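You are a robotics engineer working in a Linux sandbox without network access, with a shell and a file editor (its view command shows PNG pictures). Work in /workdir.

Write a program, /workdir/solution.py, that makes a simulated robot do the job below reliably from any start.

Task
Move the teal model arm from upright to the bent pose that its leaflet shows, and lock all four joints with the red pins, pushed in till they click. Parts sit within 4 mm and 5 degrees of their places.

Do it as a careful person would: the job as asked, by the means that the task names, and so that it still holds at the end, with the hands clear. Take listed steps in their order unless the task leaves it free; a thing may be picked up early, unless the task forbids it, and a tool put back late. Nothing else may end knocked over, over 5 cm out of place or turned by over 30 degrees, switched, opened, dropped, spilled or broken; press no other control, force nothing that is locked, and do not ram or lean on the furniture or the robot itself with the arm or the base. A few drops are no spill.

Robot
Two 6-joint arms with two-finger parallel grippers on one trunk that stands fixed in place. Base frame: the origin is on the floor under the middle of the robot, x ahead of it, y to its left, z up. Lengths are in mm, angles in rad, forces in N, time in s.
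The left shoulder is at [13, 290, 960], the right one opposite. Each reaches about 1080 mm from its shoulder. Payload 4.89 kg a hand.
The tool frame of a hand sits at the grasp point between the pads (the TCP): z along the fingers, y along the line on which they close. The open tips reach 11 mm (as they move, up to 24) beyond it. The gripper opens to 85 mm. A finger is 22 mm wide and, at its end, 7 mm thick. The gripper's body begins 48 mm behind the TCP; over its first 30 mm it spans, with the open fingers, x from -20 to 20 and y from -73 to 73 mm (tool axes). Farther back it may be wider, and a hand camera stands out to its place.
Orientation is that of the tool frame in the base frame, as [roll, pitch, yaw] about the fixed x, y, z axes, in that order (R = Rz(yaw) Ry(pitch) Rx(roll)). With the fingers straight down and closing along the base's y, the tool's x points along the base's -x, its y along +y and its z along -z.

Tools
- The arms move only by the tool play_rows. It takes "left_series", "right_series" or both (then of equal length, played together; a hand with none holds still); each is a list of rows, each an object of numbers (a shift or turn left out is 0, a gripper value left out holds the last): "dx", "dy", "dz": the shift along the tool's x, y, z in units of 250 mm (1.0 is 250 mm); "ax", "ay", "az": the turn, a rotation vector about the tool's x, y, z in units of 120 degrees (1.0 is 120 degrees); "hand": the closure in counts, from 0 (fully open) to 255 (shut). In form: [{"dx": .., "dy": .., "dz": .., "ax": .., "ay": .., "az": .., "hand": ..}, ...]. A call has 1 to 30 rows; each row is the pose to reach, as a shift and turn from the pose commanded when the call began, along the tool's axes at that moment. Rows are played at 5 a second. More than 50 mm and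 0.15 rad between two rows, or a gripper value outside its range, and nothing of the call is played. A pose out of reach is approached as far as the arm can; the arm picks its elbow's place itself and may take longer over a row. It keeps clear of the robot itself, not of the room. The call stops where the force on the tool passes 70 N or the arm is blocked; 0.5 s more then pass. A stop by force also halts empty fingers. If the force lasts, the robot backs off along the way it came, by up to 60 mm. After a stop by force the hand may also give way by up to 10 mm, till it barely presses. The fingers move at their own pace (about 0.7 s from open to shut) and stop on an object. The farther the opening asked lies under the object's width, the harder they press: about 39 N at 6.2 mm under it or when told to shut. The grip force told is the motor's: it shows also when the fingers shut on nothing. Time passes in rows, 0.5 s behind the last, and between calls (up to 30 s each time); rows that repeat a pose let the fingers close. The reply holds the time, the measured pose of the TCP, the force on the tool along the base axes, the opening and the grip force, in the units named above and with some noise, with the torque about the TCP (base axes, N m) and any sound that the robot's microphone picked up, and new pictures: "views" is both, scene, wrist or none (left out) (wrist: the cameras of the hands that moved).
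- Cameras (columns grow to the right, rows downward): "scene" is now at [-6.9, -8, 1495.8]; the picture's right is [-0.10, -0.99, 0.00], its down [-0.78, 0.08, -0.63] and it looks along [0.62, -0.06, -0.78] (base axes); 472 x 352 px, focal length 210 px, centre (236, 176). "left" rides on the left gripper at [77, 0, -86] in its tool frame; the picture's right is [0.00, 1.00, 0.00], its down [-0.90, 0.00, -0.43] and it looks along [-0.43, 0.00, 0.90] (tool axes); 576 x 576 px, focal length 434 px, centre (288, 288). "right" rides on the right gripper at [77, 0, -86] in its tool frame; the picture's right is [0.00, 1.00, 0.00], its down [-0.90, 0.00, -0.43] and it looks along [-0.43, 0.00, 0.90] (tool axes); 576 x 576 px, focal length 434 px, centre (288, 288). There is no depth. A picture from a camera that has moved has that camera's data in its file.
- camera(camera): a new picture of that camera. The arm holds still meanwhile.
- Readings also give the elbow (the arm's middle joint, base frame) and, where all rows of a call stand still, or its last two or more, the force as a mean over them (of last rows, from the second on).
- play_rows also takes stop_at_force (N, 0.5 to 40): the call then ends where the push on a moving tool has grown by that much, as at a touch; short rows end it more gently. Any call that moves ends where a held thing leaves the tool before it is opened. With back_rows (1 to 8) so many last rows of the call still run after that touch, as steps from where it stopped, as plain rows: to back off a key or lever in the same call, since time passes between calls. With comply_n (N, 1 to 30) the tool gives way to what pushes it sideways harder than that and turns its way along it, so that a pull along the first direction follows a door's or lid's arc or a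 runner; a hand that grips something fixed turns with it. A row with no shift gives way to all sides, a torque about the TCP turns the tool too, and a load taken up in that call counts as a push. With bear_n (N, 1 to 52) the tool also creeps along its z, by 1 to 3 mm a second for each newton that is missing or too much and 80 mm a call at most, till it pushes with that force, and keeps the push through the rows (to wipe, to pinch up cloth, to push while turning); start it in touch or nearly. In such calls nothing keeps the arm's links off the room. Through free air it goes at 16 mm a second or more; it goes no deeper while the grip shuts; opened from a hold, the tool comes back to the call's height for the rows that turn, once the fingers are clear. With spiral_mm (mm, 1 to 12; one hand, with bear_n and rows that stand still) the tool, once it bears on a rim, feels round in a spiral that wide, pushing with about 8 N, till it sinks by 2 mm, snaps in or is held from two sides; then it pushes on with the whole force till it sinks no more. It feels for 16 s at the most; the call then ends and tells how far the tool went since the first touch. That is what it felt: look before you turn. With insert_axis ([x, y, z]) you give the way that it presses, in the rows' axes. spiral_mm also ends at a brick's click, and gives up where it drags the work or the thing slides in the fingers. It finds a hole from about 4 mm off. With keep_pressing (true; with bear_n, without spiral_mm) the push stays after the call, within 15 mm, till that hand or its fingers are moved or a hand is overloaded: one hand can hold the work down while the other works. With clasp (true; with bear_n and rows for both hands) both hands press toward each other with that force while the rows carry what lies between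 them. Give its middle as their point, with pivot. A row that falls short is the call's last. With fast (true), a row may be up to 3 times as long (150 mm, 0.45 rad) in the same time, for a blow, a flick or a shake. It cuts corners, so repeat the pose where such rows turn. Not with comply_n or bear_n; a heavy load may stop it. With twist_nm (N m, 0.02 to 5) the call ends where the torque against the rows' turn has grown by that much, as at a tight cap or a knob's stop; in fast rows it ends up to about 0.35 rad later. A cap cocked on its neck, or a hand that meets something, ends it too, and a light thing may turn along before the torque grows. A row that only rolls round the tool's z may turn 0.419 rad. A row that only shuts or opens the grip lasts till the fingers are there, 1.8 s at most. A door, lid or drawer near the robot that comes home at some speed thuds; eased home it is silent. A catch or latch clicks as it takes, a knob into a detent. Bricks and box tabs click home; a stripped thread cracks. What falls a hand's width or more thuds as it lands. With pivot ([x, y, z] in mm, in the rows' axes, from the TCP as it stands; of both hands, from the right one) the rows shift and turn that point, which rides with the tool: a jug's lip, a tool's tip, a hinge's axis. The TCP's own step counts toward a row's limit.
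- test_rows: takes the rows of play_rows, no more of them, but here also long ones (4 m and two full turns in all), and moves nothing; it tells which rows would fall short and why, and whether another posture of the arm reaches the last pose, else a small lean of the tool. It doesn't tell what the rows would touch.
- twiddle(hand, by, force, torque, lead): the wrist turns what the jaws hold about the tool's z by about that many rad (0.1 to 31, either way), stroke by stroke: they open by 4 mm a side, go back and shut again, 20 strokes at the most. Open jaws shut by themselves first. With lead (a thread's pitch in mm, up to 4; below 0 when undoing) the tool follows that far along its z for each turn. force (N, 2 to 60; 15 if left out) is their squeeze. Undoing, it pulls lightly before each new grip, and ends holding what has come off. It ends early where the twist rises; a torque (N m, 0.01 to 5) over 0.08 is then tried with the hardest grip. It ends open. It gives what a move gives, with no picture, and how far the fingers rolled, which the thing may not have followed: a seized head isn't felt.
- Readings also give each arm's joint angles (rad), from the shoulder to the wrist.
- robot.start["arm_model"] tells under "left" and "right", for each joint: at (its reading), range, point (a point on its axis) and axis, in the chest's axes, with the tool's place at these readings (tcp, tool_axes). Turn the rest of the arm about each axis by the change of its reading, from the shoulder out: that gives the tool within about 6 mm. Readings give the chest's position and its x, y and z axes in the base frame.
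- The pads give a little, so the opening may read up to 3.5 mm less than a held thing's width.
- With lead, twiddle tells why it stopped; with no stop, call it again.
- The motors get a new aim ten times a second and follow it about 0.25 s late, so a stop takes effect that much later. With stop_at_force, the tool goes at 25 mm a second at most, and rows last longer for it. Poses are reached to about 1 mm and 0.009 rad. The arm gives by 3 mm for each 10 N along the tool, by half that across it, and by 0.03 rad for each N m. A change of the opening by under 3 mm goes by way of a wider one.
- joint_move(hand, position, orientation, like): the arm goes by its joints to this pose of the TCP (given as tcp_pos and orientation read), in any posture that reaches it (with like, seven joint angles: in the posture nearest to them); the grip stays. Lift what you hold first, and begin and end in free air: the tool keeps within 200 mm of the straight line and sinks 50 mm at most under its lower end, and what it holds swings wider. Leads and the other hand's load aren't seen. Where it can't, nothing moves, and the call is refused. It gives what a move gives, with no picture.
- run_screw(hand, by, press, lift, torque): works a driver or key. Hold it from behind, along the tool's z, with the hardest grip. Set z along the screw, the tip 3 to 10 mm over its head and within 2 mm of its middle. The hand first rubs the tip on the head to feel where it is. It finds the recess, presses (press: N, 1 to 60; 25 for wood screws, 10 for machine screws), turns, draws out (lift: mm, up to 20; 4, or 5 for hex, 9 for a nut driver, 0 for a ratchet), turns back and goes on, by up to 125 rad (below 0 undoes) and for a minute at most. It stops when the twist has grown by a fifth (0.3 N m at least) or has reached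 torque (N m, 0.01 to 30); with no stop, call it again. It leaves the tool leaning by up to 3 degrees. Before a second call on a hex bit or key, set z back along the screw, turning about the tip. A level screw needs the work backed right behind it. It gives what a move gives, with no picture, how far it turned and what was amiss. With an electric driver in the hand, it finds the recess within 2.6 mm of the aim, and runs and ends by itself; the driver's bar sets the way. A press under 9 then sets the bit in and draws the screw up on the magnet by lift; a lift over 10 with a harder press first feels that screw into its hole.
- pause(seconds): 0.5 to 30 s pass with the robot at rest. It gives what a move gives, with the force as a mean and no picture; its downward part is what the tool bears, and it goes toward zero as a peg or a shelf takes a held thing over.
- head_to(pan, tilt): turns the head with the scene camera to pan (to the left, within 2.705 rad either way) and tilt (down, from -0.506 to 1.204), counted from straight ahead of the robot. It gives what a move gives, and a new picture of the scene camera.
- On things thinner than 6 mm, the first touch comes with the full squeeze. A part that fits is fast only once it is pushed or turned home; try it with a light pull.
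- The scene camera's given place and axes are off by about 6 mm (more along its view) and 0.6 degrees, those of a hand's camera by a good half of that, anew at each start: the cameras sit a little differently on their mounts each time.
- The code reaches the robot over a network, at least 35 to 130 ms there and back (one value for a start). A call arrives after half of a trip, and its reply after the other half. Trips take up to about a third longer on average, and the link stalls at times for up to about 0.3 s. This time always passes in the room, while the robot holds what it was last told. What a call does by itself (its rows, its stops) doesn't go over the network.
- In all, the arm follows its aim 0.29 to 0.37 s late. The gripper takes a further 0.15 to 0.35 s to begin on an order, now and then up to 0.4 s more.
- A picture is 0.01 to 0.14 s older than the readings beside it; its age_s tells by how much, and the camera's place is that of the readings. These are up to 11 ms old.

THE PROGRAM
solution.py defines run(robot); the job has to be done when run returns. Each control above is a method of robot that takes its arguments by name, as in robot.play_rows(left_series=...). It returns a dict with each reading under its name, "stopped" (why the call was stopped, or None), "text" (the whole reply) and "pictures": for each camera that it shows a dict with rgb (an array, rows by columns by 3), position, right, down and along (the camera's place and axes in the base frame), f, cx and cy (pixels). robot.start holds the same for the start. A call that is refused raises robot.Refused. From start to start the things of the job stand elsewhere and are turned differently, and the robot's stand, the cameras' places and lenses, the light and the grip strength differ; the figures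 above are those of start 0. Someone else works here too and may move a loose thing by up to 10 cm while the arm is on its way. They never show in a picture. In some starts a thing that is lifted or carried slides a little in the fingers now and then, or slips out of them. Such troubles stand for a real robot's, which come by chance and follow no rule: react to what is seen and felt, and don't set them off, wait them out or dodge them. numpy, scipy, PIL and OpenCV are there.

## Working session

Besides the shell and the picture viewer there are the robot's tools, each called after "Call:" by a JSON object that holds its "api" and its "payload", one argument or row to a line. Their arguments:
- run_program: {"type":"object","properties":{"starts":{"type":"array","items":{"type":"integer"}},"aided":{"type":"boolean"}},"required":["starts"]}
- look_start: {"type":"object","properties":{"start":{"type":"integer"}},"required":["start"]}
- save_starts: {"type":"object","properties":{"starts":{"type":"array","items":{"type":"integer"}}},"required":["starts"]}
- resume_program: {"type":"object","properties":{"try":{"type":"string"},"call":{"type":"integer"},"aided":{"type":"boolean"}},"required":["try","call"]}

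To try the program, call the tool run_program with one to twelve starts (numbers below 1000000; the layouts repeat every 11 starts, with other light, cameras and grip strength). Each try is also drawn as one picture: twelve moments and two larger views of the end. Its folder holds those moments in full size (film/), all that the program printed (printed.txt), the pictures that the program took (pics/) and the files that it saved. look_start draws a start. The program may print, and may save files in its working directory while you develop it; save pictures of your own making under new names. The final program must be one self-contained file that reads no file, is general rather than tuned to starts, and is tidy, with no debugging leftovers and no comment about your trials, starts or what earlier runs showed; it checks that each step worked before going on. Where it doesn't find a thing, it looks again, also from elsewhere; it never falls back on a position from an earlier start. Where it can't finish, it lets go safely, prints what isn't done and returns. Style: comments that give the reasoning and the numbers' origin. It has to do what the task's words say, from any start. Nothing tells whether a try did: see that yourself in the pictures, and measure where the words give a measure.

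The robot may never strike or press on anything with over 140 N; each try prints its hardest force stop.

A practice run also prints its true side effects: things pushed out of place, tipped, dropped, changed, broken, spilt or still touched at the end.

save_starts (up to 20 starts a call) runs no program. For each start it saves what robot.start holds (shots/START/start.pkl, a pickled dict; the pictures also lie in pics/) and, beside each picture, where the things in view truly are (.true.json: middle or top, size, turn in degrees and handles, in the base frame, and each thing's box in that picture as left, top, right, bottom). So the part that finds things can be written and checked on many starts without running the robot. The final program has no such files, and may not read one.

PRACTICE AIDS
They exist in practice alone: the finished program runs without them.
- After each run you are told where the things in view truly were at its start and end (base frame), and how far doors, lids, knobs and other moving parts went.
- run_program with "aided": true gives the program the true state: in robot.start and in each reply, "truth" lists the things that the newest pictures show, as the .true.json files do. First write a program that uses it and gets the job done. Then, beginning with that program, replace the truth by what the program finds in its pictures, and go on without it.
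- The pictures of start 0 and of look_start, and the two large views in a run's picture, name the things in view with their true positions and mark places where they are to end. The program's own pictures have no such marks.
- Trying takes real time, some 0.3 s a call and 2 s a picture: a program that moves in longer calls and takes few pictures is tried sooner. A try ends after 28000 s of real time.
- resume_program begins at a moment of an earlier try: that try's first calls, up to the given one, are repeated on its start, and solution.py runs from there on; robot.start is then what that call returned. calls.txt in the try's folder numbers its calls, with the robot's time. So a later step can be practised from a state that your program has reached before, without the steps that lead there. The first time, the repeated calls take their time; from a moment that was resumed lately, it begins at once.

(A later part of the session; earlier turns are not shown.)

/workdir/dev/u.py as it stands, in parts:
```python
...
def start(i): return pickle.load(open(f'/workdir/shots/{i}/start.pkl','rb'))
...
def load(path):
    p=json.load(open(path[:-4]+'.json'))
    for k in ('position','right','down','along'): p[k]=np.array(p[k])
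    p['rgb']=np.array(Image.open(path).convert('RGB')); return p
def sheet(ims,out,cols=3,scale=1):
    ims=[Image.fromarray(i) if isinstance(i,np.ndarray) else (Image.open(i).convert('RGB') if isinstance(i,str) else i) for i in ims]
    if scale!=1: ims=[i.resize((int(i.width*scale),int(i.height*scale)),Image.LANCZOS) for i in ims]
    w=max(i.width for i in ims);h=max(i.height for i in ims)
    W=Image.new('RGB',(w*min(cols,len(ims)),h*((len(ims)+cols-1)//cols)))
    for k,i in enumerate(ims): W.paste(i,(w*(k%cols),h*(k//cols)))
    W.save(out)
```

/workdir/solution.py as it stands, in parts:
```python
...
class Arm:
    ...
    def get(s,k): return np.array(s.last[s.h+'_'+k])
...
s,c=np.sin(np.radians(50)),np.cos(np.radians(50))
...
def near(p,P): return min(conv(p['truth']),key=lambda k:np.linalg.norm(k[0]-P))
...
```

View /workdir/pics/a.png

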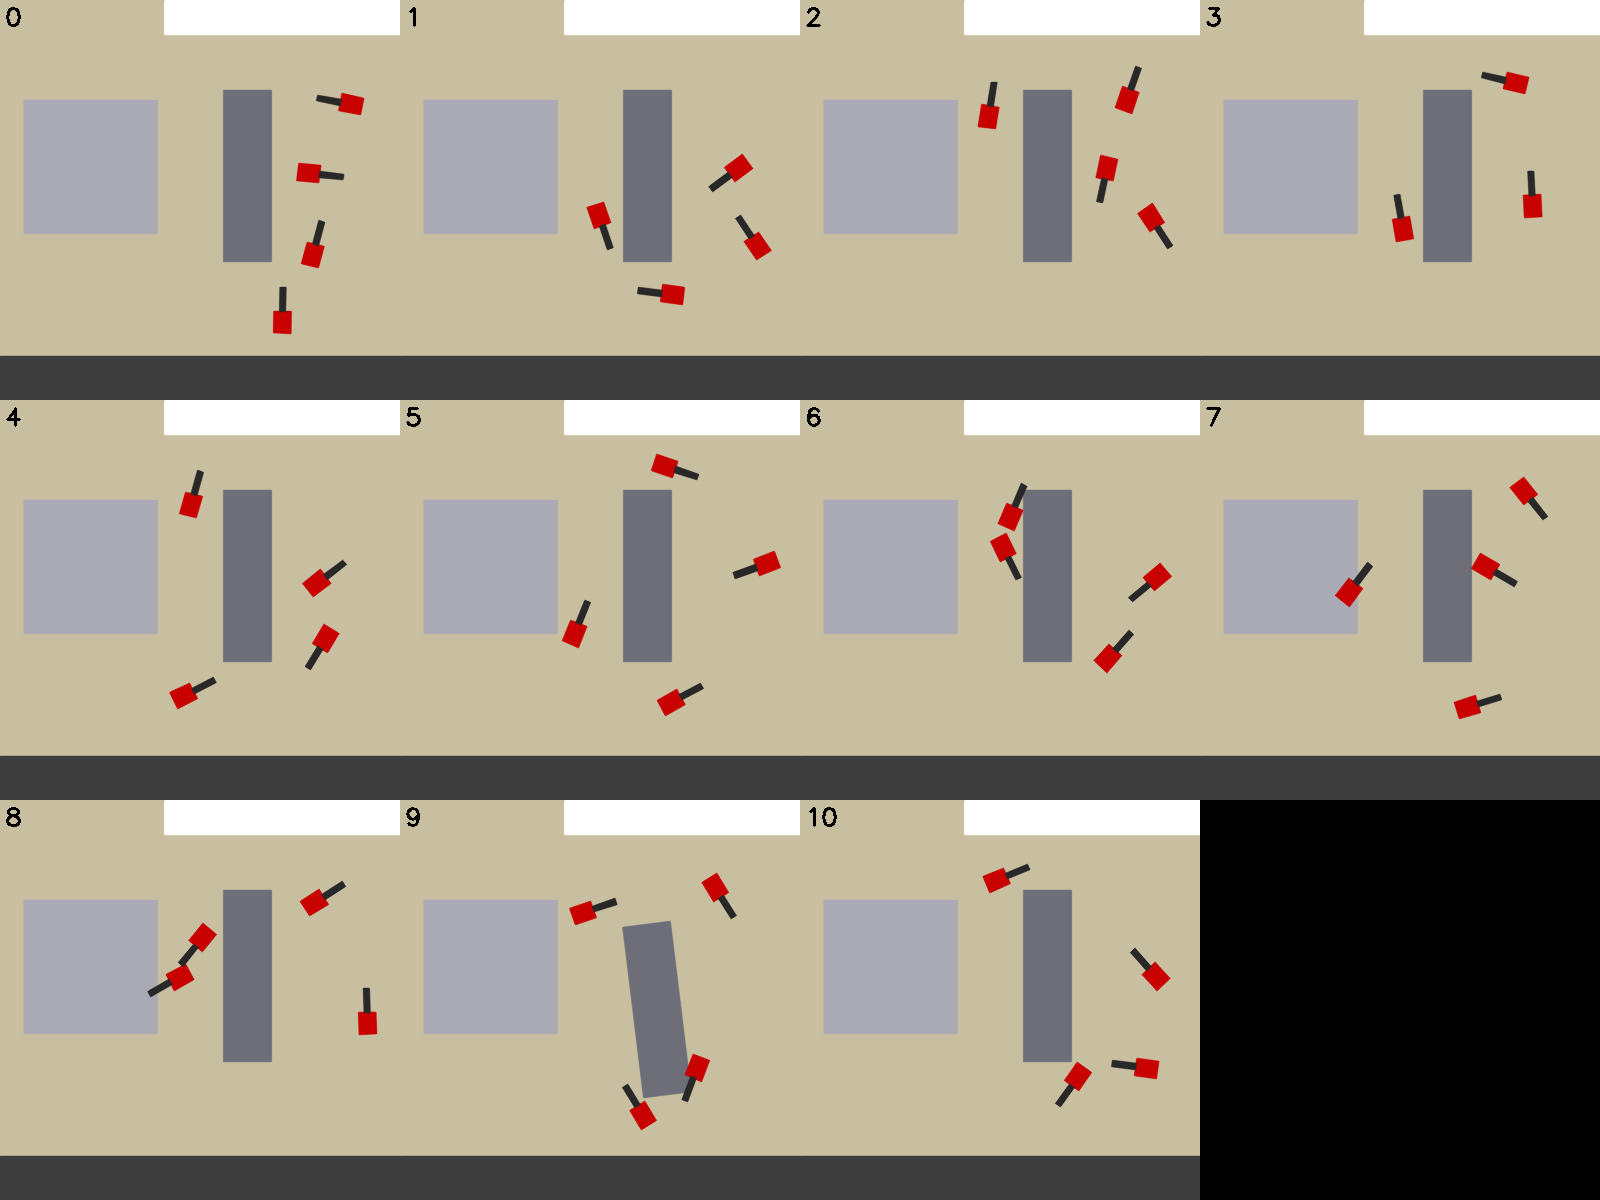

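```bash
cd /workdir/dev; cat > t1.py <<'E'
import pickle,u,numpy as np,cv2
P=pickle.load(open('../runs/008_start2/pics.pkl','rb'))
Q=pickle.load(open('../runs/010_start5/pics.pkl','rb'))
print([(i,p['tag']) for i,p in enumerate(Q)])
def crop(p,c,s=100): return cv2.resize(p['rgb'][c[1]-s:c[1]+s,c[0]-s:c[0]+s],(400,400),interpolation=cv2.INTER_CUBIC)
u.sheet([crop(P[10],(280,295)),crop(P[11],(288,360)),crop(Q[4],(288,360)),crop(Q[6],(288,360))],'../pics/a.png',4)
E
python t1.py; python - <<'E'
import sys; sys.path.insert(0,'/workdir/dev')
import u,numpy as np
for i in range(11):
    s=u.start(i); print(i,s['left_tcp_pos'],s['right_tcp_pos'],s['chest position'],np.round(s['left_orientation'],1),np.round(s['right_orientation'],1),s['head pan, tilt'])
print(s.keys())
E
```

```text
[(0, 'held'), (1, 'lifted'), (2, 'carried'), (3, 'st'), (4, 'T held'), (5, 'T lifted'), (6, 'T turned'), (7, 'T pushed'), (8, 'T back'), (9, 'st'), (10, 'T held'), (11, 'T lifted'), (12, 'T turned'), (13, 'T pushed'), (14, 'T back'), (15, 'st'), (16, 'T held'), (17, 'T lifted'), (18, 'T turned'), (19, 'T pushed'), (20, 'T back')]
0 [591.8, 83.3, 1046.5] [408.5, -383.9, 979.9] [-0.1, -0.1, 960.0] [-3.1  0.  -3.1] [-3.1  0.   3.1] [-0.101, 0.895]
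1 [557.6, 56.6, 1035.8] [438.0, -349.7, 984.2] [-0.1, -0.0, 960.0] [-3.1  0.  -3.1] [3.1 0.  3.1] [-0.211, 0.871]
2 [557.3, 59.3, 1049.3] [470.5, -409.0, 1046.8] [-0.1, -0.1, 960.0] [-3.1  0.  -3.1] [-3.1  0.   3.1] [-0.182, 0.846]
3 [556.2, 69.7, 991.8] [624.6, -427.1, 995.3] [-0.0, -0.0, 959.9] [ 3.1  0.  -3.1] [3.1 0.  3.1] [-0.213, 0.841]
4 [558.2, 48.8, 982.6] [664.3, -380.4, 1016.4] [-0.2, 0.2, 959.9] [-3.1  0.   3.1] [-3.1  0.   3.1] [-0.157, 0.888]
5 [549.7, 110.0, 1034.1] [562.7, -375.9, 977.0] [0.1, -0.0, 960.0] [3.1 0.  3.1] [-3.1  0.   3.1] [-0.276, 0.88]
6 [555.9, 72.0, 1079.6] [508.5, -355.6, 1000.7] [-0.0, -0.0, 960.0] [-3.1  0.   3.1] [ 3.1  0.  -3.1] [0.079, 0.665]
7 [547.2, 121.0, 1055.6] [540.2, -411.8, 1036.1] [-0.1, 0.1, 960.1] [-3.1  0.   3.1] [-3.1  0.   3.1] [-0.089, 0.89]
8 [556.3, 69.6, 1022.6] [531.6, -335.5, 1078.2] [0.0, -0.1, 960.0] [ 3.1  0.  -3.1] [-3.1 -0.   3.1] [-0.255, 0.834]
9 [549.3, 110.7, 976.6] [425.0, -365.2, 983.1] [-0.1, -0.2, 959.9] [ 3.1  0.  -3.1] [-3.1  0.   3.1] [-0.148, 0.89]
10 [558.1, 52.1, 1079.3] [542.8, -410.7, 1031.0] [-0.1, 0.1, 960.0] [-3.1  0.   3.1] [3.1 0.  3.1] [-0.257, 0.841]
dict_keys(['stopped', 'text', 't', 'left_tcp_pos', 'left_orientation', 'left_ft_force', 'left_moment', 'left_grip_width', 'left_grip_force', 'left_joint angles', 'left_elbow', 'right_tcp_pos', 'right_orientation', 'right_ft_force', 'right_moment', 'right_grip_width', 'right_grip_force', 'right_joint angles', 'right_elbow', 'chest position', 'chest axes', 'head pan, tilt', 'pictures', 'arm_model'])
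```

View /workdir/pics/a.png

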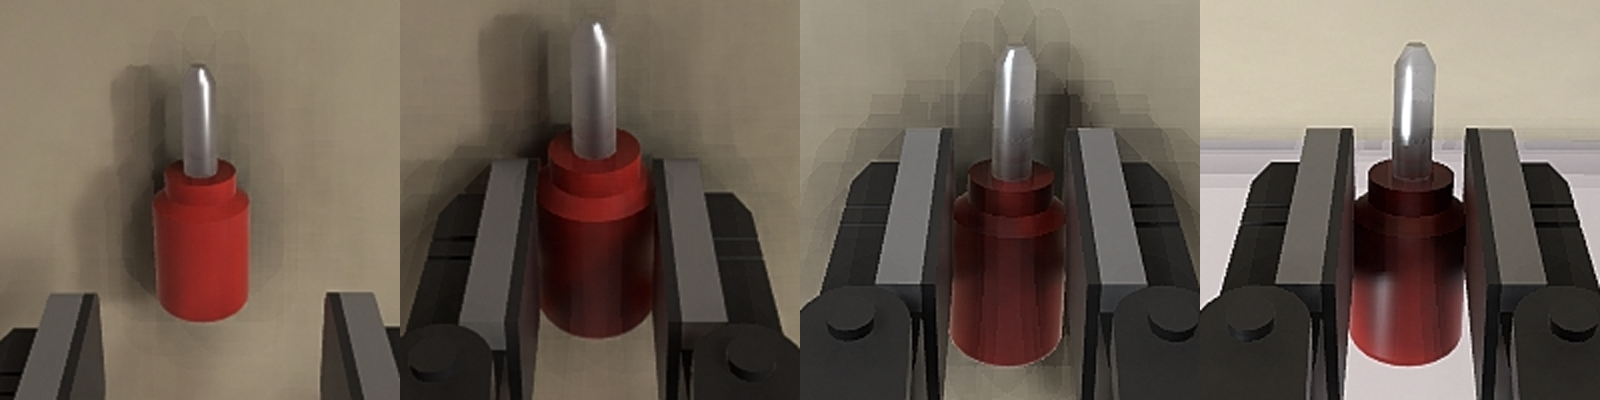

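```bash
mkdir -p /workdir/dev/src; cd /workdir/dev/src; cat > 00_head.py <<'E'
"""Bend the teal model arm to its red marks and lock each joint with a red pin.

The leaflet's order is: turntable, pin, shoulder, pin, elbow, pin, wrist, pin.
The left hand turns the joints; the right hand watches, fetches and sets the pins.
Lengths are in mm, forces in N, angles in rad; vectors are in the base frame
unless a comment names another frame.
"""
import itertools

import cv2
import numpy as np
from scipy import ndimage
from scipy.optimize import least_squares
from scipy.spatial.transform import Rotation

X, Y, Z = np.eye(3)
DEG = np.pi / 180


class Failed(Exception):
    """A step could not be done; the text says which."""


def norm(v):
    return np.linalg.norm(v, axis=-1)


def unit(v):
    v = np.asarray(v, float)
    return v / (norm(v)[..., None] + 1e-12)


def turn(vector):
    return Rotation.from_rotvec(vector).as_matrix()


def rotvec(matrix):
    return Rotation.from_matrix(matrix).as_rotvec()


def frame(z, x):
    """Axes (as columns) with this z, and with x as near to the given one as it can be."""
    z = unit(z)
    x = unit(x - z * (x @ z))
    return np.column_stack([x, np.cross(z, x), z])

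E
cat > 10_arm.py <<'E'

# ---------------------------------------------------------------- the robot's arms

def tip_reach(opening):
    """How far the fingertips reach beyond the TCP; they swing forward as they close."""
    return float(np.interp(opening, [18, 28, 40, 60, 85], [24.3, 23.8, 22.6, 19, 11]))


class Arm:
    """One arm: its readings, its kinematics and moves given as poses in the base frame."""

    MOVING = [0, 1, 3, 4, 5, 6]  # the third of the seven readings is no joint

    def __init__(self, robot, side, readings):
        self.robot, self.side, self.readings = robot, side, readings
        model = readings["arm_model"][side]
        origin = np.array(readings["chest position"])
        axes = np.array(readings["chest axes"])
        self.rest = np.array(model["at"])[self.MOVING]
        self.points = origin + np.array(model["point"])[self.MOVING] @ axes
        self.axes = np.array(model["axis"])[self.MOVING] @ axes
        self.rest_tcp = origin + np.array(model["tcp"]) @ axes
        self.rest_axes = (np.array(model["tool_axes"]) @ axes).T
        self.stopped = None
        self.clicked = False

    def read(self, name):
        return np.array(self.readings[f"{self.side}_{name}"], float)

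    @property
    def pose(self):
        return self.read("tcp_pos"), Rotation.from_euler("xyz", self.read("orientation")).as_matrix()

    @property
    def opening(self):
        return float(self.read("grip_width"))

    def forward(self, joints):
        """TCP, tool axes, and each joint's point and axis at these joint angles."""
        rot, shift, points, axes = np.eye(3), np.zeros(3), [], []
        for point, axis, step in zip(self.points, self.axes, turn(self.axes * (joints - self.rest)[:, None])):
            points.append(rot @ point + shift)
            axes.append(rot @ axis)
            shift = shift + rot @ (point - step @ point)
            rot = rot @ step
        return rot @ self.rest_tcp + shift, rot @ self.rest_axes, np.array(points), np.array(axes)

    def inverse(self, p, rot):
        """Joint angles for a pose in the posture the arm started in, or None."""
        joints = self.rest.copy()
        for _ in range(40):
            tcp, now, points, axes = self.forward(joints)
            # Position and pointing only (300 mm weigh as 1 rad); the last joint is the roll.
            error = np.r_[(p - tcp) / 300, rot[:, 2] - now[:, 2]]
            if norm(error) < 1e-3:
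                joints[5] += rotvec(rot @ now.T) @ axes[5]
                joints[5] = (joints[5] + np.pi) % (2 * np.pi) - np.pi
                # The roll ends at 3.05; the wrist is singular at 0 and meets the forearm past 2.6.
                return joints if abs(joints[5]) < 2.95 and 0.25 < joints[4] < 2.5 else None
            jac = np.r_[np.cross(axes, tcp - points).T / 300, np.cross(axes, now[:, 2]).T][:, :5]
            step = np.linalg.solve(jac.T @ jac + 1e-4 * np.eye(5), jac.T @ error)
            joints[:5] += step * min(1, 0.4 / abs(step).max())
        return None

    def line(self, start, goal, step):
        """Rows along a straight line, or None if out of reach. The tool turns as it would if
        the joints moved evenly, which takes the roll round the way that its range allows."""
        (p0, r0), (p1, r1) = start, goal
        angle = norm(rotvec(r1 @ r0.T))
        if angle < 0.1:
            count = int(norm(p1 - p0) / step) + 1
            return [(p0 + (p1 - p0) * s, turn(rotvec(r1 @ r0.T) * s) @ r0) for s in np.arange(1, count + 1) / count]
        here = norm(p0 - self.pose[0]) < 1e-6 and np.allclose(r0, self.pose[1])
        q0 = self.read("joint angles")[self.MOVING] if here else self.inverse(p0, r0)
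        q1 = self.inverse(p1, r1)
        if q0 is None or q1 is None:
            return None
        off0, off1 = (rotvec(r @ self.forward(q)[1].T) for r, q in ((r0, q0), (r1, q1)))
        count = int(max(norm(p1 - p0) / step, angle / 0.13)) + 1
        while True:
            rows = [(p0 + (p1 - p0) * s, turn(off0 + (off1 - off0) * s) @ self.forward(q0 + (q1 - q0) * s)[1])
                    for s in np.arange(count + 1) / count]
            largest = max(norm(rotvec(b[1] @ a[1].T)) for a, b in zip(rows, rows[1:]))
            if largest < 0.14:  # a row may turn 0.15 rad
                return rows[1:]
            count = int(count * largest / 0.135) + 1

    def play(self, poses, opening=None, **options):
        """Play the poses as rows, 30 to a call; True unless a call was stopped."""
        base = self.pose
        for first in range(0, len(poses), 30):
            rows = []
            for p, rot in poses[first:first + 30]:
                values = np.r_[base[1].T @ (p - base[0]) / 250, rotvec(base[1].T @ rot) / (120 * DEG)]
                rows.append(dict(zip(("dx", "dy", "dz", "ax", "ay", "az"), values.tolist())))
                if opening is not None:  # 255 counts close 85.3 mm
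                    rows[-1]["hand"] = int(np.clip(round(255 * (1 - opening / 85.3)), 0, 255))
            reply = self.robot.play_rows(**{self.side + "_series": rows}, **options)
            self.readings.update(reply)
            self.stopped = reply["stopped"]
            self.clicked |= "click" in reply["text"]
            if self.stopped:
                return False
            base = p, rot
        return True

    def move(self, p, rot=None, step=40, **options):
        """A straight move; the last pose is repeated because the arm follows 0.3 s late."""
        rows = self.line(self.pose, (p, self.pose[1] if rot is None else rot), step)
        if rows is None:
            raise Failed(f"a pose is out of the {self.side} arm's reach")
        return self.play(rows + rows[-1:], **options)

    def settle(self, p, rot, within=0.7, **options):
        """The joints stick and slip by about 1 mm, so aim again until the reading is near."""
        for _ in range(5):
            if norm(p - self.pose[0]) < within and norm(rotvec(rot @ self.pose[1].T)) < 0.015:
                break
            if not self.move(p, rot, **options):
                return False
        return True

    def grip(self, opening):
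        """The fingers need up to 0.75 s to begin and 0.7 s to travel."""
        self.play([self.pose] * 4, opening)

E
cat > ../harness.py <<'E'


# ---- development harness (not part of the final program)
import pickle as _pk, time as _tm, traceback as _tb
_LOG = open('log.txt', 'w'); _PICS = []; _T = [0]
def log(*a): print(*[np.round(x, 2).tolist() if isinstance(x, np.ndarray) else (round(float(x), 2) if isinstance(x, (float, np.floating)) else x) for x in a], file=_LOG, flush=True)
class _Proxy:
    def __init__(s, r): s.r = r; s.start = r.start; s.Refused = r.Refused; s.last = dict(r.start); s.truth = r.start.get('truth'); s.n = 0
    def __getattr__(s, name):
        def call(**k):
            import sys
            f = sys._getframe(1); names = []
            while f and len(names) < 5:
                if f.f_code.co_name not in ('play', 'run', '_run', '<module>', '<listcomp>'): names.append(f.f_code.co_name)
                if f.f_code.co_name == '_run': break
                f = f.f_back
            who = '<'.join(names[:3]); s.n += 1
            r = getattr(s.r, name)(**k); s.last.update(r)
            if r.get('truth'): s.truth = r['truth']
            if name == 'play_rows':
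                h = 'left' if 'left_series' in k else 'right'
                extra = [l for l in r['text'].split('\n') if not l.startswith(('left_', 'right_', 'chest', 'head', 't:', 'right joints', 'left joints', 'stopped'))]
                log(f'#{s.n} t={r["t"]:.0f}', h[0], who, len(k[h + '_series']), r[h + '_tcp_pos'], 'F', r[h + '_ft_force'], 'w', r[h + '_grip_width'], (r['stopped'] or '')[:60], *[e[:150] for e in extra])
            for c, p in (r.get('pictures') or {}).items():
                h = c if c != 'scene' else 'right'
                _PICS.append(dict({k: v for k, v in p.items() if k != 'rgb'}, png=cv2.imencode('.png', p['rgb'], [cv2.IMWRITE_PNG_COMPRESSION, 1])[1], cam=c, tag=who, truth=r.get('truth'), width=s.last[h + '_grip_width'],
                                  tcp=(np.array(s.last[h + '_tcp_pos']), Rotation.from_euler('xyz', s.last[h + '_orientation']).as_matrix())))
                tr = r.get('truth') or []
                log(f'#{s.n} pic', len(_PICS) - 1, c, who, ' '.join(x['name'][10] + str(x.get('now')) if 'model arm' in x['name'] else '(%d,%d,%d y%d t%d)' % (*x['centre'], x['yaw'], x['tilt']) for x in tr if 'model arm' in x['name'] or 'lock' in x['name']))
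            return r
        return call
_run = run
def run(robot):
    t0 = _tm.process_time()
    try: _run(_Proxy(robot))
    except Exception: log(_tb.format_exc()); print(_tb.format_exc()[-600:])
    finally: log('cpu', _tm.process_time() - t0); _pk.dump(_PICS, open('pics.pkl', 'wb'))
E
cat > ../exp1.py <<'E'
O=np.array([655.,-5,720]); TH=50*DEG
def now(robot,n): return [x['now'] for x in robot.truth if x['name']=='model arm '+n][0]*DEG
def pins(robot): return [(np.array(x['centre']),np.array([-np.sin(x['yaw']*DEG),np.cos(x['yaw']*DEG),0])) for x in robot.truth if x['name']=='lock pin']
def arc(L,c,w):
    p,R=L.pose; n=int(norm(w)/.06)+1
    rows=[(c+turn(w*i/n)@(p-c),turn(w*i/n)@R) for i in range(1,n+1)]; L.play(rows+rows[-1:]*2)
def run(robot):
    S=dict(robot.start); L=Arm(robot,'left',S); A=Arm(robot,'right',S)
    L.move(L.pose[0]+[-20,120,30]); Q=turn(Z*45*DEG)
    e=Q@np.array([0,np.sin(35*DEG),np.cos(35*DEG)]); R=frame(-e,Q@Y); T=O+Q@[11,27,174]+e*24.3
    L.move(T+e*90,R,opening=28); L.move(T+e*15); L.move(T,stop_at_force=10); L.settle(T,R); L.grip(0)
    arc(L,O,-Z*40*DEG)
    for i in range(3):
        robot.camera(camera='scene'); q=now(robot,'turntable')
        if abs(q)<.4*DEG: break
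        arc(L,O,-Z*q)
    L.grip(28); L.move(L.pose[0]-L.pose[1][:,2]*80); L.move(np.array([560,330,1000.]),frame(-Z,-X))
    robot.camera(camera='scene')
    A.move(np.array([520,-260,920.]))
    P=np.array([520,-20,729.])
    for it in range(3):
        robot.camera(camera='right'); c,a=min(pins(robot),key=lambda k:k[0][1]+.5*abs(k[0][0]-560))
        x=a if a[0]<0 else -a; R=frame(-Z,x); T=c-12*a+Z*16.8
        A.move(T+Z*60,R,opening=34); robot.camera(camera='right'); A.move(T+Z*3,stop_at_force=8); A.settle(T,R); A.grip(0); A.move(T+Z*70); robot.camera(camera='right')
        if A.opening>10: break
    Q=frame(-Z,X*np.sign(x@a)); A.move(P+Z*87,Q); A.move(P+Z*21); A.move(P+Z*14,stop_at_force=4); A.grip(32); A.move(P+Z*90)
    robot.camera(camera='right'); c,a=min(pins(robot),key=lambda k:norm(k[0]-P))
    R=frame(np.sin(TH)*a-np.cos(TH)*Z,Z); T=(c-12.5*a)*[1,1,0]+Z*721.5+R[:,0]*11-R[:,2]*24.3
    A.move(T-R[:,2]*50,R,opening=34); robot.camera(camera='right'); A.move(T+Z*2,stop_at_force=8); A.settle(T,R); A.grip(0); robot.camera(camera='right')
    t,R=A.pose; tip=R.T@(c+24*a-t); ax=R.T@a; log('tip',tip,ax)
    A.move(T+Z*80); robot.camera(camera='right')
    H=O+[-34,-31.5,51]; R=frame(-Z,-X)@frame(ax,X).T; T=H-R@tip
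    A.move(T+Z*40-X*50,R); robot.camera(camera='right'); A.move(T+Z*5); A.settle(T+Z*5,R); robot.camera(camera='right')
    for k in range(14):
        if not A.move(A.pose[0]-Z*3,stop_at_force=25) or A.clicked: break
    robot.camera(camera='right'); A.grip(34); A.move(A.pose[0]-R[:,2]*50); robot.camera(camera='right')
E
cd ..; cat src/00_head.py src/10_arm.py exp1.py harness.py > ../solution.py; python - <<'E'
import sys; sys.path.insert(0,'/workdir/dev'); import os; os.chdir('/tmp')
exec(open('/workdir/solution.py').read())
import u
S=u.start(0); A=Arm(None,'right',S); L=Arm(None,'left',S)
for R in (frame(-Z,X),frame(-Z,-X),frame(np.array([.77,0,-.64]),Z),frame(np.array([.64,0,-.77]),-Z)):
    q=A.inverse(np.array([520,-20,750.]),R); print(q, len(A.line(A.pose,(np.array([520,-20,750.]),R),40)))
E
```

```text
[ 0.49419587  0.63941657  1.8393939   2.47875044  1.57089718 -2.64749696] 25
[0.49419587 0.63941657 1.8393939  2.47875044 1.57089718 0.4940959 ] 12
[ 0.69040878  0.90010432  2.08842262  3.7363196   2.08276879 -2.6558906 ] 25
[0.64931248 0.787601   2.09452778 3.4668569  1.96774495 0.52832386] 12
```

Call:
{"api": "run_program", "payload": {
  "starts": [0],
  "aided": true
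}}

```text
start 0: the program ran to its end; ended at 82 s after 61 calls; force stops 0; side effects: none; picture: runs/011_start0/film.png
truly, at the start (base frame, mm): lock pin middle [504.0, -207.0, 729.0], turned -91.0 degrees; lock pin middle [723.0, -267.0, 729.0], turned -11.0 degrees; lock pin middle [647.0, -247.0, 729.0], turned 173.0 degrees; lock pin middle [574.0, -242.0, 729.0], turned -105.0 degrees; model arm hand middle [648.0, -12.0, 1010.0], turned to -0.0 degrees (shut -15.0, open 90.0); model arm forearm middle [656.0, -4.0, 952.0], turned to -0.0 degrees (shut -15.0, open 95.0); model arm upper link middle [664.0, 3.0, 869.0], turned to -0.0 degrees (shut -15.0, open 55.0); model arm turntable middle [664.0, 4.0, 779.0], turned to 45.0 degrees (shut -20.0, open 65.0); backup battery middle [585.0, 275.0, 748.0], turned -87.0 degrees; fuse packet middle [490.0, 270.0, 748.0], turned -95.0 degrees; pin holder middle [645.0, -170.0, 734.0], turned -90.0 degrees; servo motor middle [397.0, 275.0, 749.0], turned -84.0 degrees; brown mailer right inner wall middle [446.0, 366.0, 741.0], turned to 0.0 degrees (shut 90.0, open 0.0)
truly, at the end (base frame, mm): lock pin middle [621.0, -36.0, 774.0], turned 103.0 degrees; model arm turntable middle [668.0, -5.0, 779.0], turned to -0.0 degrees (shut -20.0, open 65.0); model arm upper link middle [667.0, -5.0, 869.0], turned to 0.0 degrees (shut -15.0, open 55.0); model arm forearm middle [657.0, -5.0, 952.0], turned to -0.0 degrees (shut -15.0, open 95.0); pin holder middle [645.0, -170.0, 734.0], turned -90.0 degrees; model arm hand middle [645.0, -5.0, 1010.0], turned to 0.0 degrees (shut -15.0, open 90.0); backup battery middle [585.0, 275.0, 748.0], turned -87.0 degrees; fuse packet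 middle [490.0, 270.0, 748.0], turned -95.0 degrees; brown mailer right back ear middle [534.0, 445.0, 741.0], turned to 0.0 degrees (shut 90.0, open 0.0); brown mailer right inner wall middle [446.0, 366.0, 741.0], turned to 0.0 degrees (shut 90.0, open 0.0); brown mailer right wall top middle [446.0, 400.0, 741.0], turned to 0.0 degrees (shut 90.0, open 0.0); brown mailer right lid wing middle [623.0, 455.0, 741.0], turned to 0.0 degrees (shut 90.0, open 0.0); brown mailer right outer wall middle [446.0, 435.0, 741.0], turned to -0.0 degrees (shut 90.0, open 0.0); servo motor middle [397.0, 275.0, 749.0], turned -84.0 degrees; brown mailer right front ear middle [358.0, 445.0, 741.0], turned to -0.0 degrees (shut 90.0, open 0.0); brown mailer back wall middle [535.0, 565.0, 741.0], turned to -0.0 degrees (shut 90.0, open 0.0)
truly, parts that move: model arm hand turns from -15 (shut) to 90 (open) degrees: -0 at the start, -0 to -0 on the way, 0 at the end; model arm forearm turns from -15 (shut) to 95 (open) degrees: -0 at the start, -0 to -0 on the way, -0 at the end; model arm upper link turns from -15 (shut) to 55 (open) degrees: -0 at the start, -0 to -0 on the way, 0 at the end; model arm turntable turns from -20 (shut) to 65 (open) degrees: 45 at the start, -0.1 to 45.3 on the way, -0 at the end; brown mailer right inner wall turns from 90 (shut) to 0 (open) degrees: 0 at the start, 0 to 0 on the way, 0 at the end; brown mailer right wall top turns from 90 (shut) to 0 (open) degrees: 0 at the start, 0 to 0 on the way, 0 at the end; brown mailer right back ear turns from 90 (shut) to 0 (open) degrees: 0 at the start, 0 to 0 on the way, 0 at the end; brown mailer right lid wing turns from 90 (shut) to 0 (open) degrees: 0 at the start, 0 to 0 on the way, 0 at the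 end
```

```bash
cd /workdir/dev; cat >> u.py <<'E'
import cv2,glob
def run(n):
    d=sorted(glob.glob(f'/workdir/runs/{n}*'))[0]
    P=pickle.load(open(d+'/pics.pkl','rb'))
    for p in P:
        if 'png' in p: p['rgb']=cv2.imdecode(p.pop('png'),1)
    return P
E
grep -v ' pic ' ../runs/011_start0/log.txt | tail -32 | cut -c1-170; grep ' pic ' ../runs/011_start0/log.txt | tail -3; python -c "
import u
P=u.run('011'); u.sheet([p['rgb'] for p in P[-6:]],'../pics/a.png',3,.9)"
```

```text
#24 t=35 r move<_run_code<_run_module_as_main 3 [520.0, -20.0, 749.4] F [-0.4, -0.6, 0.1] w 17.7 
#25 t=36 r move<_run_code<_run_module_as_main 2 [519.9, -19.9, 745.2] F [-0.1, -0.1, 1.0] w 17.7 stopped in row 2 (right hand): the force on the tool changed
#26 t=38 r grip<_run_code<_run_module_as_main 4 [519.9, -19.9, 745.3] F [-0.4, 0.0, 0.3] w 31.9 
#27 t=40 r move<_run_code<_run_module_as_main 3 [519.9, -20.4, 818.2] F [0.6, -0.1, -0.5] w 31.9 
#29 t=46 r move<_run_code<_run_module_as_main 26 [469.6, -16.6, 778.0] F [-0.7, -0.1, -0.6] w 34.0 
#31 t=49 r move<_run_code<_run_module_as_main 3 [508.8, -17.0, 747.1] F [-0.1, 0.4, 0.3] w 34.0 
#32 t=50 r move<settle<_run_code 2 [507.5, -17.3, 746.1] F [-0.1, -0.8, -0.3] w 34.2 
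#33 t=51 r move<settle<_run_code 2 [508.5, -16.9, 746.1] F [-1.0, -0.4, 1.1] w 34.2 
#34 t=52 r move<settle<_run_code 2 [507.5, -17.1, 745.1] F [0.7, -0.2, 0.0] w 34.2 
#35 t=54 r grip<_run_code<_run_module_as_main 4 [507.5, -17.1, 745.1] F [0.2, -0.2, 0.5] w 17.8 
tip [18.49, -0.23, 47.64] [0.64, -0.0, 0.77]
#37 t=55 r move<_run_code<_run_module_as_main 4 [507.9, -16.8, 825.5] F [0.1, 0.4, -1.3] w 17.8 
#39 t=61 r move<_run_code<_run_module_as_main 26 [555.6, -36.2, 860.0] F [0.5, 0.7, -0.1] w 17.8 
#41 t=62 r move<_run_code<_run_module_as_main 3 [604.2, -35.9, 823.7] F [-1.1, -0.2, 0.7] w 17.8 
#42 t=64 r move<settle<_run_code 2 [605.0, -37.0, 824.6] F [-0.3, -0.3, 0.0] w 17.8 
#44 t=65 r move<_run_code<_run_module_as_main 2 [604.9, -35.7, 822.5] F [0.7, -0.5, -0.5] w 17.8 
#45 t=66 r move<_run_code<_run_module_as_main 2 [605.1, -36.1, 819.0] F [-0.4, -0.1, 0.5] w 17.8 
#46 t=67 r move<_run_code<_run_module_as_main 2 [605.0, -36.7, 816.2] F [-0.3, 0.8, 1.2] w 17.8 
#47 t=68 r move<_run_code<_run_module_as_main 2 [605.4, -36.3, 813.2] F [0.4, 0.6, 0.8] w 17.8 
#48 t=69 r move<_run_code<_run_module_as_main 2 [605.4, -36.0, 811.1] F [0.4, -0.2, 3.0] w 17.8 
#49 t=70 r move<_run_code<_run_module_as_main 2 [605.5, -36.4, 807.4] F [-0.3, 2.2, 2.0] w 17.8 
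#50 t=71 r move<_run_code<_run_module_as_main 2 [605.6, -36.3, 805.2] F [0.8, 0.1, 3.1] w 17.8 
#51 t=72 r move<_run_code<_run_module_as_main 2 [605.4, -36.1, 803.8] F [0.4, 0.1, 6.9] w 17.8 
#52 t=73 r move<_run_code<_run_module_as_main 2 [605.5, -36.1, 800.2] F [-0.5, -0.7, 7.1] w 17.8 
#53 t=74 r move<_run_code<_run_module_as_main 2 [605.3, -35.8, 798.3] F [0.4, -0.3, 8.4] w 17.8  heard: snap
#54 t=75 r move<_run_code<_run_module_as_main 2 [605.2, -35.8, 798.2] F [-0.6, -1.0, 12.9] w 17.8 
#55 t=76 r move<_run_code<_run_module_as_main 2 [605.1, -35.7, 798.1] F [-0.8, -2.4, 20.5] w 17.8 
#56 t=77 r move<_run_code<_run_module_as_main 2 [605.1, -36.1, 797.9] F [-1.3, -0.3, 24.5] w 17.8 
#57 t=78 r move<_run_code<_run_module_as_main 2 [605.2, -35.9, 796.3] F [-1.5, -1.2, 28.2] w 17.8 
#59 t=81 r grip<_run_code<_run_module_as_main 4 [605.6, -36.0, 796.3] F [-0.1, 0.7, 0.1] w 34.1 
#60 t=82 r move<_run_code<_run_module_as_main 3 [574.9, -37.2, 822.1] F [0.7, -0.2, -0.4] w 34.1 
cpu 1.34
#43 pic 11 right _run_code<_run_module_as_main (504,-207,729 y-91 t90) (621,-37,800 y104 t0) u0.0 t-0.1 f0.0 h0.0
#58 pic 12 right _run_code<_run_module_as_main (504,-207,729 y-91 t90) (621,-36,774 y103 t0) t-0.0 u0.0 f-0.0 h0.0
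#61 pic 13 right _run_code<_run_module_as_main (504,-207,729 y-91 t90) (621,-36,774 y103 t0) t-0.0 u0.0 f-0.0 h0.0
```

View /workdir/pics/a.png

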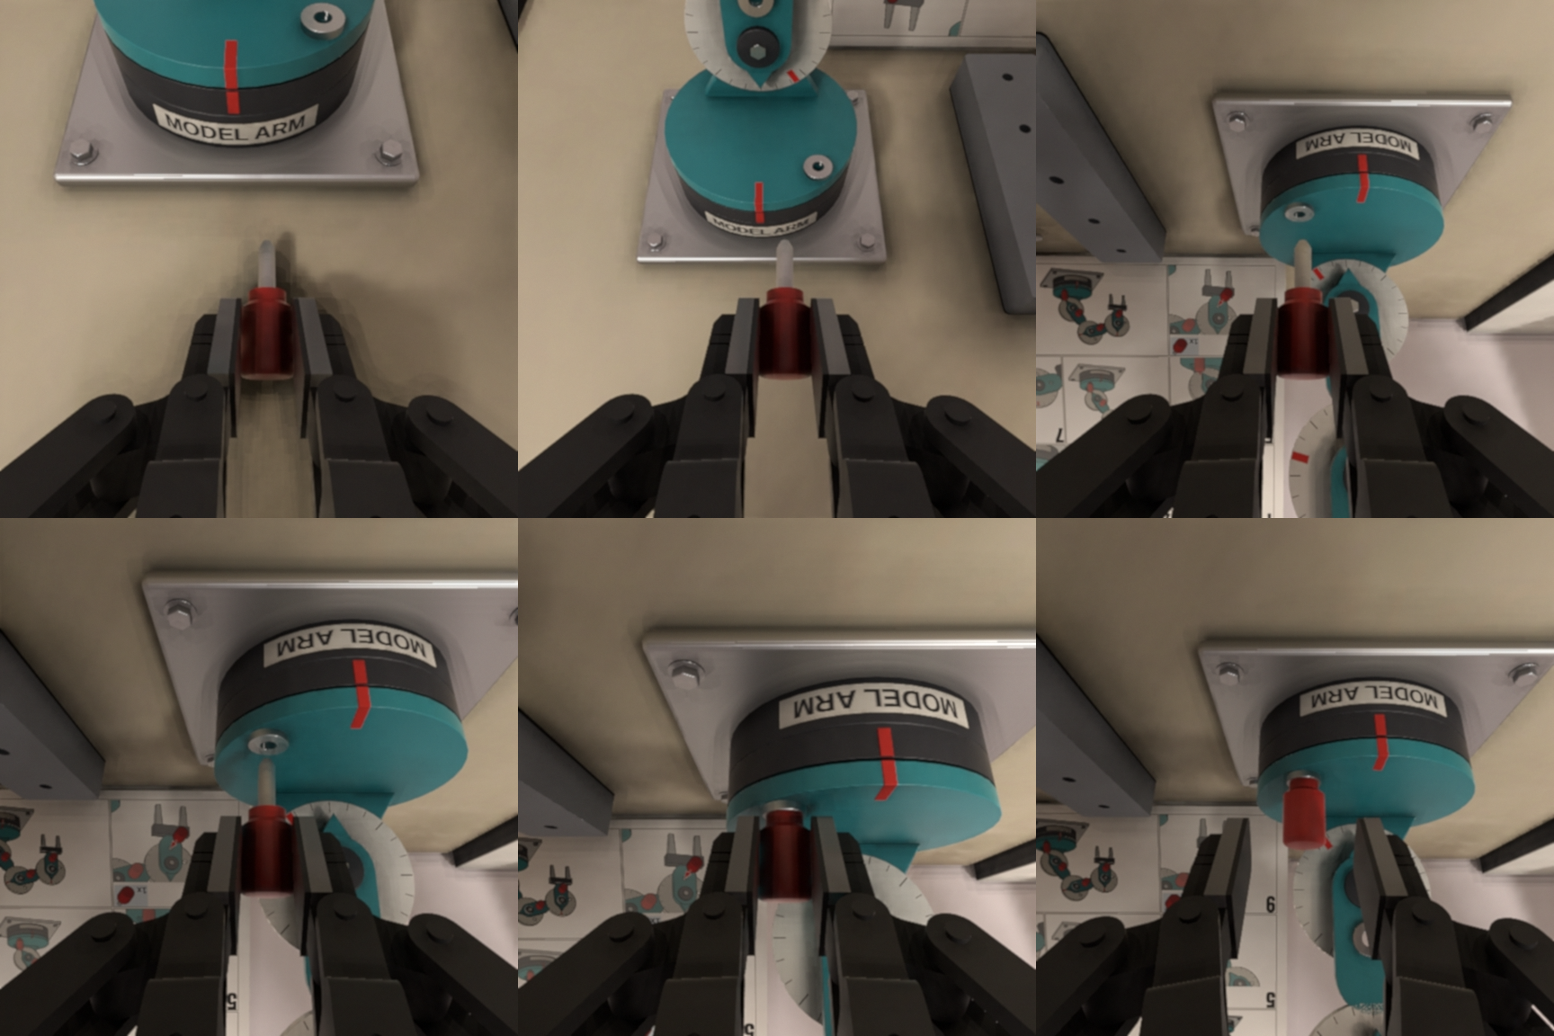

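```bash
cd /workdir/dev/src; cat > 20_picture.py <<'E'

# ---------------------------------------------------------------- pictures

# Hue is ((G + B) / 2 - R) over brightness: near +1 on teal, below -1 on red, and
# within 0.3 of zero on table, paper and steel whatever the light's colour.
TEAL, RED = 0.35, -0.55


class Picture:
    """A picture with its camera. `mount` is the camera's error on its mount (three shifts
    and three turns in its own axes), shared by its pictures and refined as the job goes on."""

    def __init__(self, data, mount, hand=None):
        self.rgb = data["rgb"].astype(np.float32)
        self.position = np.array(data["position"], float)
        self.axes = np.column_stack([data["right"], data["down"], data["along"]])
        self.focal, self.centre = data["f"], np.array([data["cx"], data["cy"]])
        self.size = np.array(self.rgb.shape[1::-1])
        self.mount, self.hand = mount, hand
        self.tint = self.rgb @ np.float32([-1, 0.5, 0.5])
        self.hue = self.tint / (self.rgb.mean(2) + 12)  # 12 keeps noise in the dark from counting

    def view(self, mount=None):
        mount = self.mount if mount is None else mount
        return self.position + self.axes @ mount[:3], self.axes @ turn(mount[3:])

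    def project(self, points, mount=None):
        eye, axes = self.view(mount)
        local = (points - eye) @ axes
        return self.centre + self.focal * local[..., :2] / np.maximum(local[..., 2:], 1)

    def rays(self, pixels):
        flat = (np.asarray(pixels, float) - self.centre) / self.focal
        return unit(np.concatenate([flat, np.ones_like(flat[..., :1])], -1) @ self.view()[1].T)

    def at_height(self, pixel, z):
        eye, ray = self.view()[0], self.rays(pixel)
        return eye + ray * (z - eye[2]) / min(ray[2], -1e-3)

    def inside(self, pixels, border=0):
        return ((pixels > border) & (pixels < self.size - border)).all(-1)

    @staticmethod
    def sample(image, pixels):
        """Interpolated values; a pixel's middle lies at +0.5."""
        if image.ndim == 3:
            return np.stack([Picture.sample(image[..., k], pixels) for k in range(3)], -1)
        return ndimage.map_coordinates(image, [pixels[..., 1] - 0.5, pixels[..., 0] - 0.5], order=1)

    def cover(self, solids, grow):
        """The mask of pixels that these solids, grown by some mm, may hide."""
        mask = np.zeros(self.hue.shape, np.uint8)
        for solid in solids:
            outline = np.clip(self.project(solid.corners(grow)), -5000, 5000).astype(np.int32)
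            cv2.fillConvexPoly(mask, cv2.convexHull(outline), 1)
        return mask > 0


class Solid:
    """A box, or a cylinder about its own z, given by its middle, axes and half sizes."""

    def __init__(self, middle, half, axes=np.eye(3), cylinder=False):
        self.middle, self.half = np.array(middle, float), np.array(half, float)
        self.axes, self.cylinder = axes, cylinder

    @classmethod
    def between(cls, low, high):
        return cls(np.add(low, high) / 2, abs(np.subtract(high, low)) / 2)

    @classmethod
    def rod(cls, start, end, radius):
        along = np.subtract(end, start, dtype=float)
        axes = frame(along, np.eye(3)[abs(along).argmin()])
        return cls(np.add(start, end) / 2, (radius, radius, norm(along) / 2), axes, True)

    def placed(self, origin, axes):
        return Solid(origin + axes @ self.middle, self.half, axes @ self.axes, self.cylinder)

    def corners(self, grow=0):
        if self.cylinder:
            ring = np.arange(16) * np.pi / 8
            signs = np.array([(np.cos(a), np.sin(a), z) for a in ring for z in (-1, 1)])
        else:
            signs = np.array(list(itertools.product((-1, 1), repeat=3)))
        return self.middle + (signs * (self.half + grow)) @ self.axes.T

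    def skin(self, spacing):
        """Points on the surface, corners included."""
        ticks = [np.linspace(-1, 1, int(2 * h / spacing) + 2) for h in self.half]
        grid = np.array(list(itertools.product(*ticks)))
        grid = grid[abs(grid).max(1) > 0.999]
        if self.cylinder:
            grid[:, :2] /= np.maximum(norm(grid[:, :2]), 1)[:, None]
        return self.middle + (grid * self.half) @ self.axes.T

    def distance(self, points):
        local = abs((points - self.middle) @ self.axes)
        if self.cylinder:
            over = np.stack([norm(local[..., :2]), local[..., 2]], -1) - self.half[1:]
        else:
            over = local - self.half
        return norm(np.maximum(over, 0)) + np.minimum(over.max(-1), 0)

E
cat > 40_pin.py <<'E'

# ---------------------------------------------------------------- the pins

# A pin, along its axis from the middle of its head: a red head and collar, then steel.
HEAD_RADIUS, HEAD_HALF, BEVEL = 9.0, 12.0, 1.5
COLLAR_RADIUS, COLLAR_END = 6.5, 16.0
SHAFT_RADIUS, TIP = 3.0, 36.0


class Pin:
    """A pin's pose: the middle of its head, and its axis towards the tip."""

    def __init__(self, head, axis, match=0.0):
        self.head, self.axis, self.match = head, unit(axis), match

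    def at(self, along):
        return self.head + self.axis * along

    def placed(self, origin, axes):
        return Pin(origin + axes @ self.head, axes @ self.axis)

    def seen_from(self, origin, axes):
        return Pin((self.head - origin) @ axes, self.axis @ axes)

    def solids(self):
        return [Solid.rod(self.at(-HEAD_HALF), self.at(HEAD_HALF), HEAD_RADIUS),
                Solid.rod(self.at(HEAD_HALF), self.at(COLLAR_END), COLLAR_RADIUS),
                Solid.rod(self.at(COLLAR_END), self.at(TIP), SHAFT_RADIUS)]

    def miss(self, eye, rays):
        """By how many mm each ray passes the red part (negative: through it). Seen along a
        ray, a convex part's distance is the most by which the ray lies beyond one of its
        tangents; the tangents are tried every 7.5 degrees."""
        offset = eye - self.head
        side = np.cross(rays, self.axis)
        sine = norm(side)[:, None]
        side = unit(side)
        across, along = abs(side @ offset)[:, None], (np.cross(side, rays) @ offset)[:, None]
        angle = np.linspace(0, np.pi, 25)
        beyond = along * np.cos(angle) + across * np.sin(angle)
        axial = sine * np.cos(angle)
        radial = np.sqrt(1 - np.minimum(axial ** 2, 1))
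        head = ((-HEAD_HALF, HEAD_RADIUS - 1), (1 - HEAD_HALF, HEAD_RADIUS),
                (HEAD_HALF - BEVEL, HEAD_RADIUS), (HEAD_HALF, COLLAR_RADIUS))
        collar = ((0, COLLAR_RADIUS), (COLLAR_END, COLLAR_RADIUS))
        return np.min([(beyond - np.max([s * axial + r * radial for s, r in rims], 0)).max(1)
                       for rims in (head, collar)], 0)


def red_outline(picture):
    """Points on the rims of all red patches, each where the colour is halfway from the
    patch's to that beside it."""
    mask = ndimage.binary_fill_holes(ndimage.binary_opening(picture.hue < RED, iterations=2))
    rows, cols = np.nonzero(mask & ~ndimage.binary_erosion(mask))
    slope = [ndimage.gaussian_filter(mask.astype(np.float32), 2, order=o)[rows, cols] for o in ((0, 1), (1, 0))]
    outward = -unit(np.stack(slope, -1))
    pixels = np.c_[cols, rows] + 0.5 + outward / 2
    steps = np.linspace(-2.5, 2.5, 11)
    colours = picture.sample(picture.rgb, pixels[:, None] + outward[:, None] * steps[:, None])
    change = colours[:, -1] - colours[:, 0]
    share = np.einsum("nsc,nc->ns", colours - colours[:, :1], change) / (norm(change)[:, None] ** 2 + 1)
    shift = 2.75 - np.clip(share, 0, 1).sum(1) * 0.5
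    keep = (norm(change) > 12) & picture.inside(pixels, 4)
    return (pixels + outward * shift[:, None])[keep], mask


def fit_pin(picture, outline, guess, loose, swing, axes=np.eye(3)):
    """Fit a pin to a red outline. The head may leave the guess by about `loose` mm, and the
    axis by about `swing` rad, along each of the given axes. The result's `match` is the
    share of its rim that was found."""
    eye = picture.view()[0]
    rays = picture.rays(outline)
    rays = rays[norm(np.cross(rays, guess.at(2) - eye)) < 27]
    if len(rays) < 20:
        return Pin(guess.head, guess.axis)
    pixel = norm(guess.head - eye) / picture.focal
    few = rays[::len(rays) // 120 + 1]

    def pose(x):
        return Pin(guess.head + axes @ (x[:3] * loose), guess.axis + axes @ (x[3:] * swing))

    x = np.zeros(6)
    for scale in (2.0, 2.0, 1.2, 1.2, 0.7, 0.7, 0.4, 0.4, 0.25, 0.25, 0.25, 0.25):
        scale = max(scale, 0.6 * pixel)
        miss = pose(x).miss(eye, few)
        jac = np.stack([pose(x + d).miss(eye, few) - miss for d in np.eye(6) * 1e-3], 1) / 1e-3
        # Rims made by a finger or a neighbour lose their weight; errors of neighbouring
        # points go together, so four count as one.
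        weight = 0.25 / scale ** 2 / (1 + (miss / scale / 1.5) ** 2) ** 2
        x -= np.linalg.solve(jac.T @ (jac * weight[:, None]) + np.eye(6), jac.T @ (weight * miss) + x)
    pin = pose(x)
    sine = norm(np.cross(pin.axis, unit(pin.head - eye)))
    rim = 52 + 32 * sine  # the outline's length: a circle end on, 84 mm from the side
    near = np.exp(-(pin.miss(eye, rays) / max(0.45, pixel)) ** 2).sum()
    pin.match = near * pixel * 1.1 / rim  # rim points lie 1.1 px apart on average
    return pin

E
cd ..; cat > env.py <<'E'
import glob,sys,os
sys.path.insert(0,'/workdir/dev')
for _f in sorted(glob.glob('/workdir/dev/src/*.py')): exec(compile(open(_f).read(),_f,'exec'))
import u
np.set_printoptions(precision=2,suppress=True,linewidth=160)
def log(*a): pass
def tpins(t): return [Pin(np.array(x['centre'])-12*a,a) for x in t if x['name']=='lock pin' for a in [np.array([-np.sin(x['yaw']*DEG),np.cos(x['yaw']*DEG),0]) if x['tilt']>45 else -Z]]
E
cat > t3.py <<'E'
from env import *
import env
# pin dims + camera mounts from table pins at close range
data=[]
for r in ('008_start2','010_start5','010_start6','011_start0'):
    for i,p in enumerate(u.run(r)):
        if p['cam']!='right' or not p['truth']: continue
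        pic=Picture(p,np.zeros(6)); out,mask=red_outline(pic)
        for t in tpins(p['truth']):
            d=norm(t.head-pic.position)
            if d<230 and abs(t.head[2]-729)<.6 and pic.inside(pic.project(t.head),40) and p['width']>25:
                f=fit_pin(pic,out,t,np.array([5,5,5]),np.array([.2,.2,.2]))
                print(r,i,int(d),round(f.match,2),f.head-t.head,(f.axis-t.axis)/DEG)
                if f.match>.6: data.append((pic,out,f))
# profile
ims=[]
for pic,out,f in data[:8]:
    c=pic.project(f.at(8)); im=cv2.warpAffine(pic.rgb.astype(np.uint8),np.float32([[3,0,200-3*c[0]+1],[0,3,200-3*c[1]+1]]),(400,400),flags=cv2.INTER_CUBIC)
    m=f.miss(pic.view()[0],pic.rays(out))
    for w,e in zip((out-c)*3+199.5,m): cv2.circle(im,(int(round(w[0])),int(round(w[1]))),1,(0,255,0) if abs(e)<.2 else (255,255,0) if e>0 else (0,100,255),-1)
    w=(pic.project(f.at(TIP))-c)*3+199.5; cv2.circle(im,(int(w[0]),int(w[1])),2,(255,0,255),-1)
    ims.append(im)
u.sheet(ims,'../pics/a.png',4)
E
python t3.py
```

```text
008_start2 10 163 0.89 [ 2.66  0.94 -2.99] [ 0.24 -0.36  0.23]
008_start2 10 206 0.85 [ 3.98  1.95 -2.96] [-0.13 -0.68  1.28]
008_start2 14 140 0.72 [-0.7   2.05 -3.35] [-0.08  0.4   3.97]
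010_start5 3 200 0.84 [ 1.82  0.74 -5.04] [ 0.7  -0.01 -1.43]
010_start5 9 156 1.0 [ 1.11  3.12 -3.04] [ 0.05 -0.02 -1.68]
010_start5 15 135 0.87 [ 0.88  2.92 -2.85] [-0.12 -0.22 -4.82]
010_start6 3 201 0.83 [-2.27 -2.65 -2.82] [-0.89 -0.06 -2.55]
010_start6 9 159 1.13 [-3.6  -0.58 -1.62] [ 0.03 -0.09  3.28]
011_start0 4 164 1.13 [-1.16  3.75  0.02] [-0.07 -0.7   2.5 ]
011_start0 4 229 0.75 [ 3.79  2.37 -5.32] [-0.18  0.02 -0.38]
011_start0 4 181 0.89 [-0.71  4.04 -1.36] [0.05 0.21 0.71]
011_start0 6 191 0.89 [-1.06  2.74 -1.75] [-0.   -0.43  0.54]
011_start0 7 176 1.01 [ 1.47 -2.65 -0.25] [-0.03 -1.04  1.55]
```

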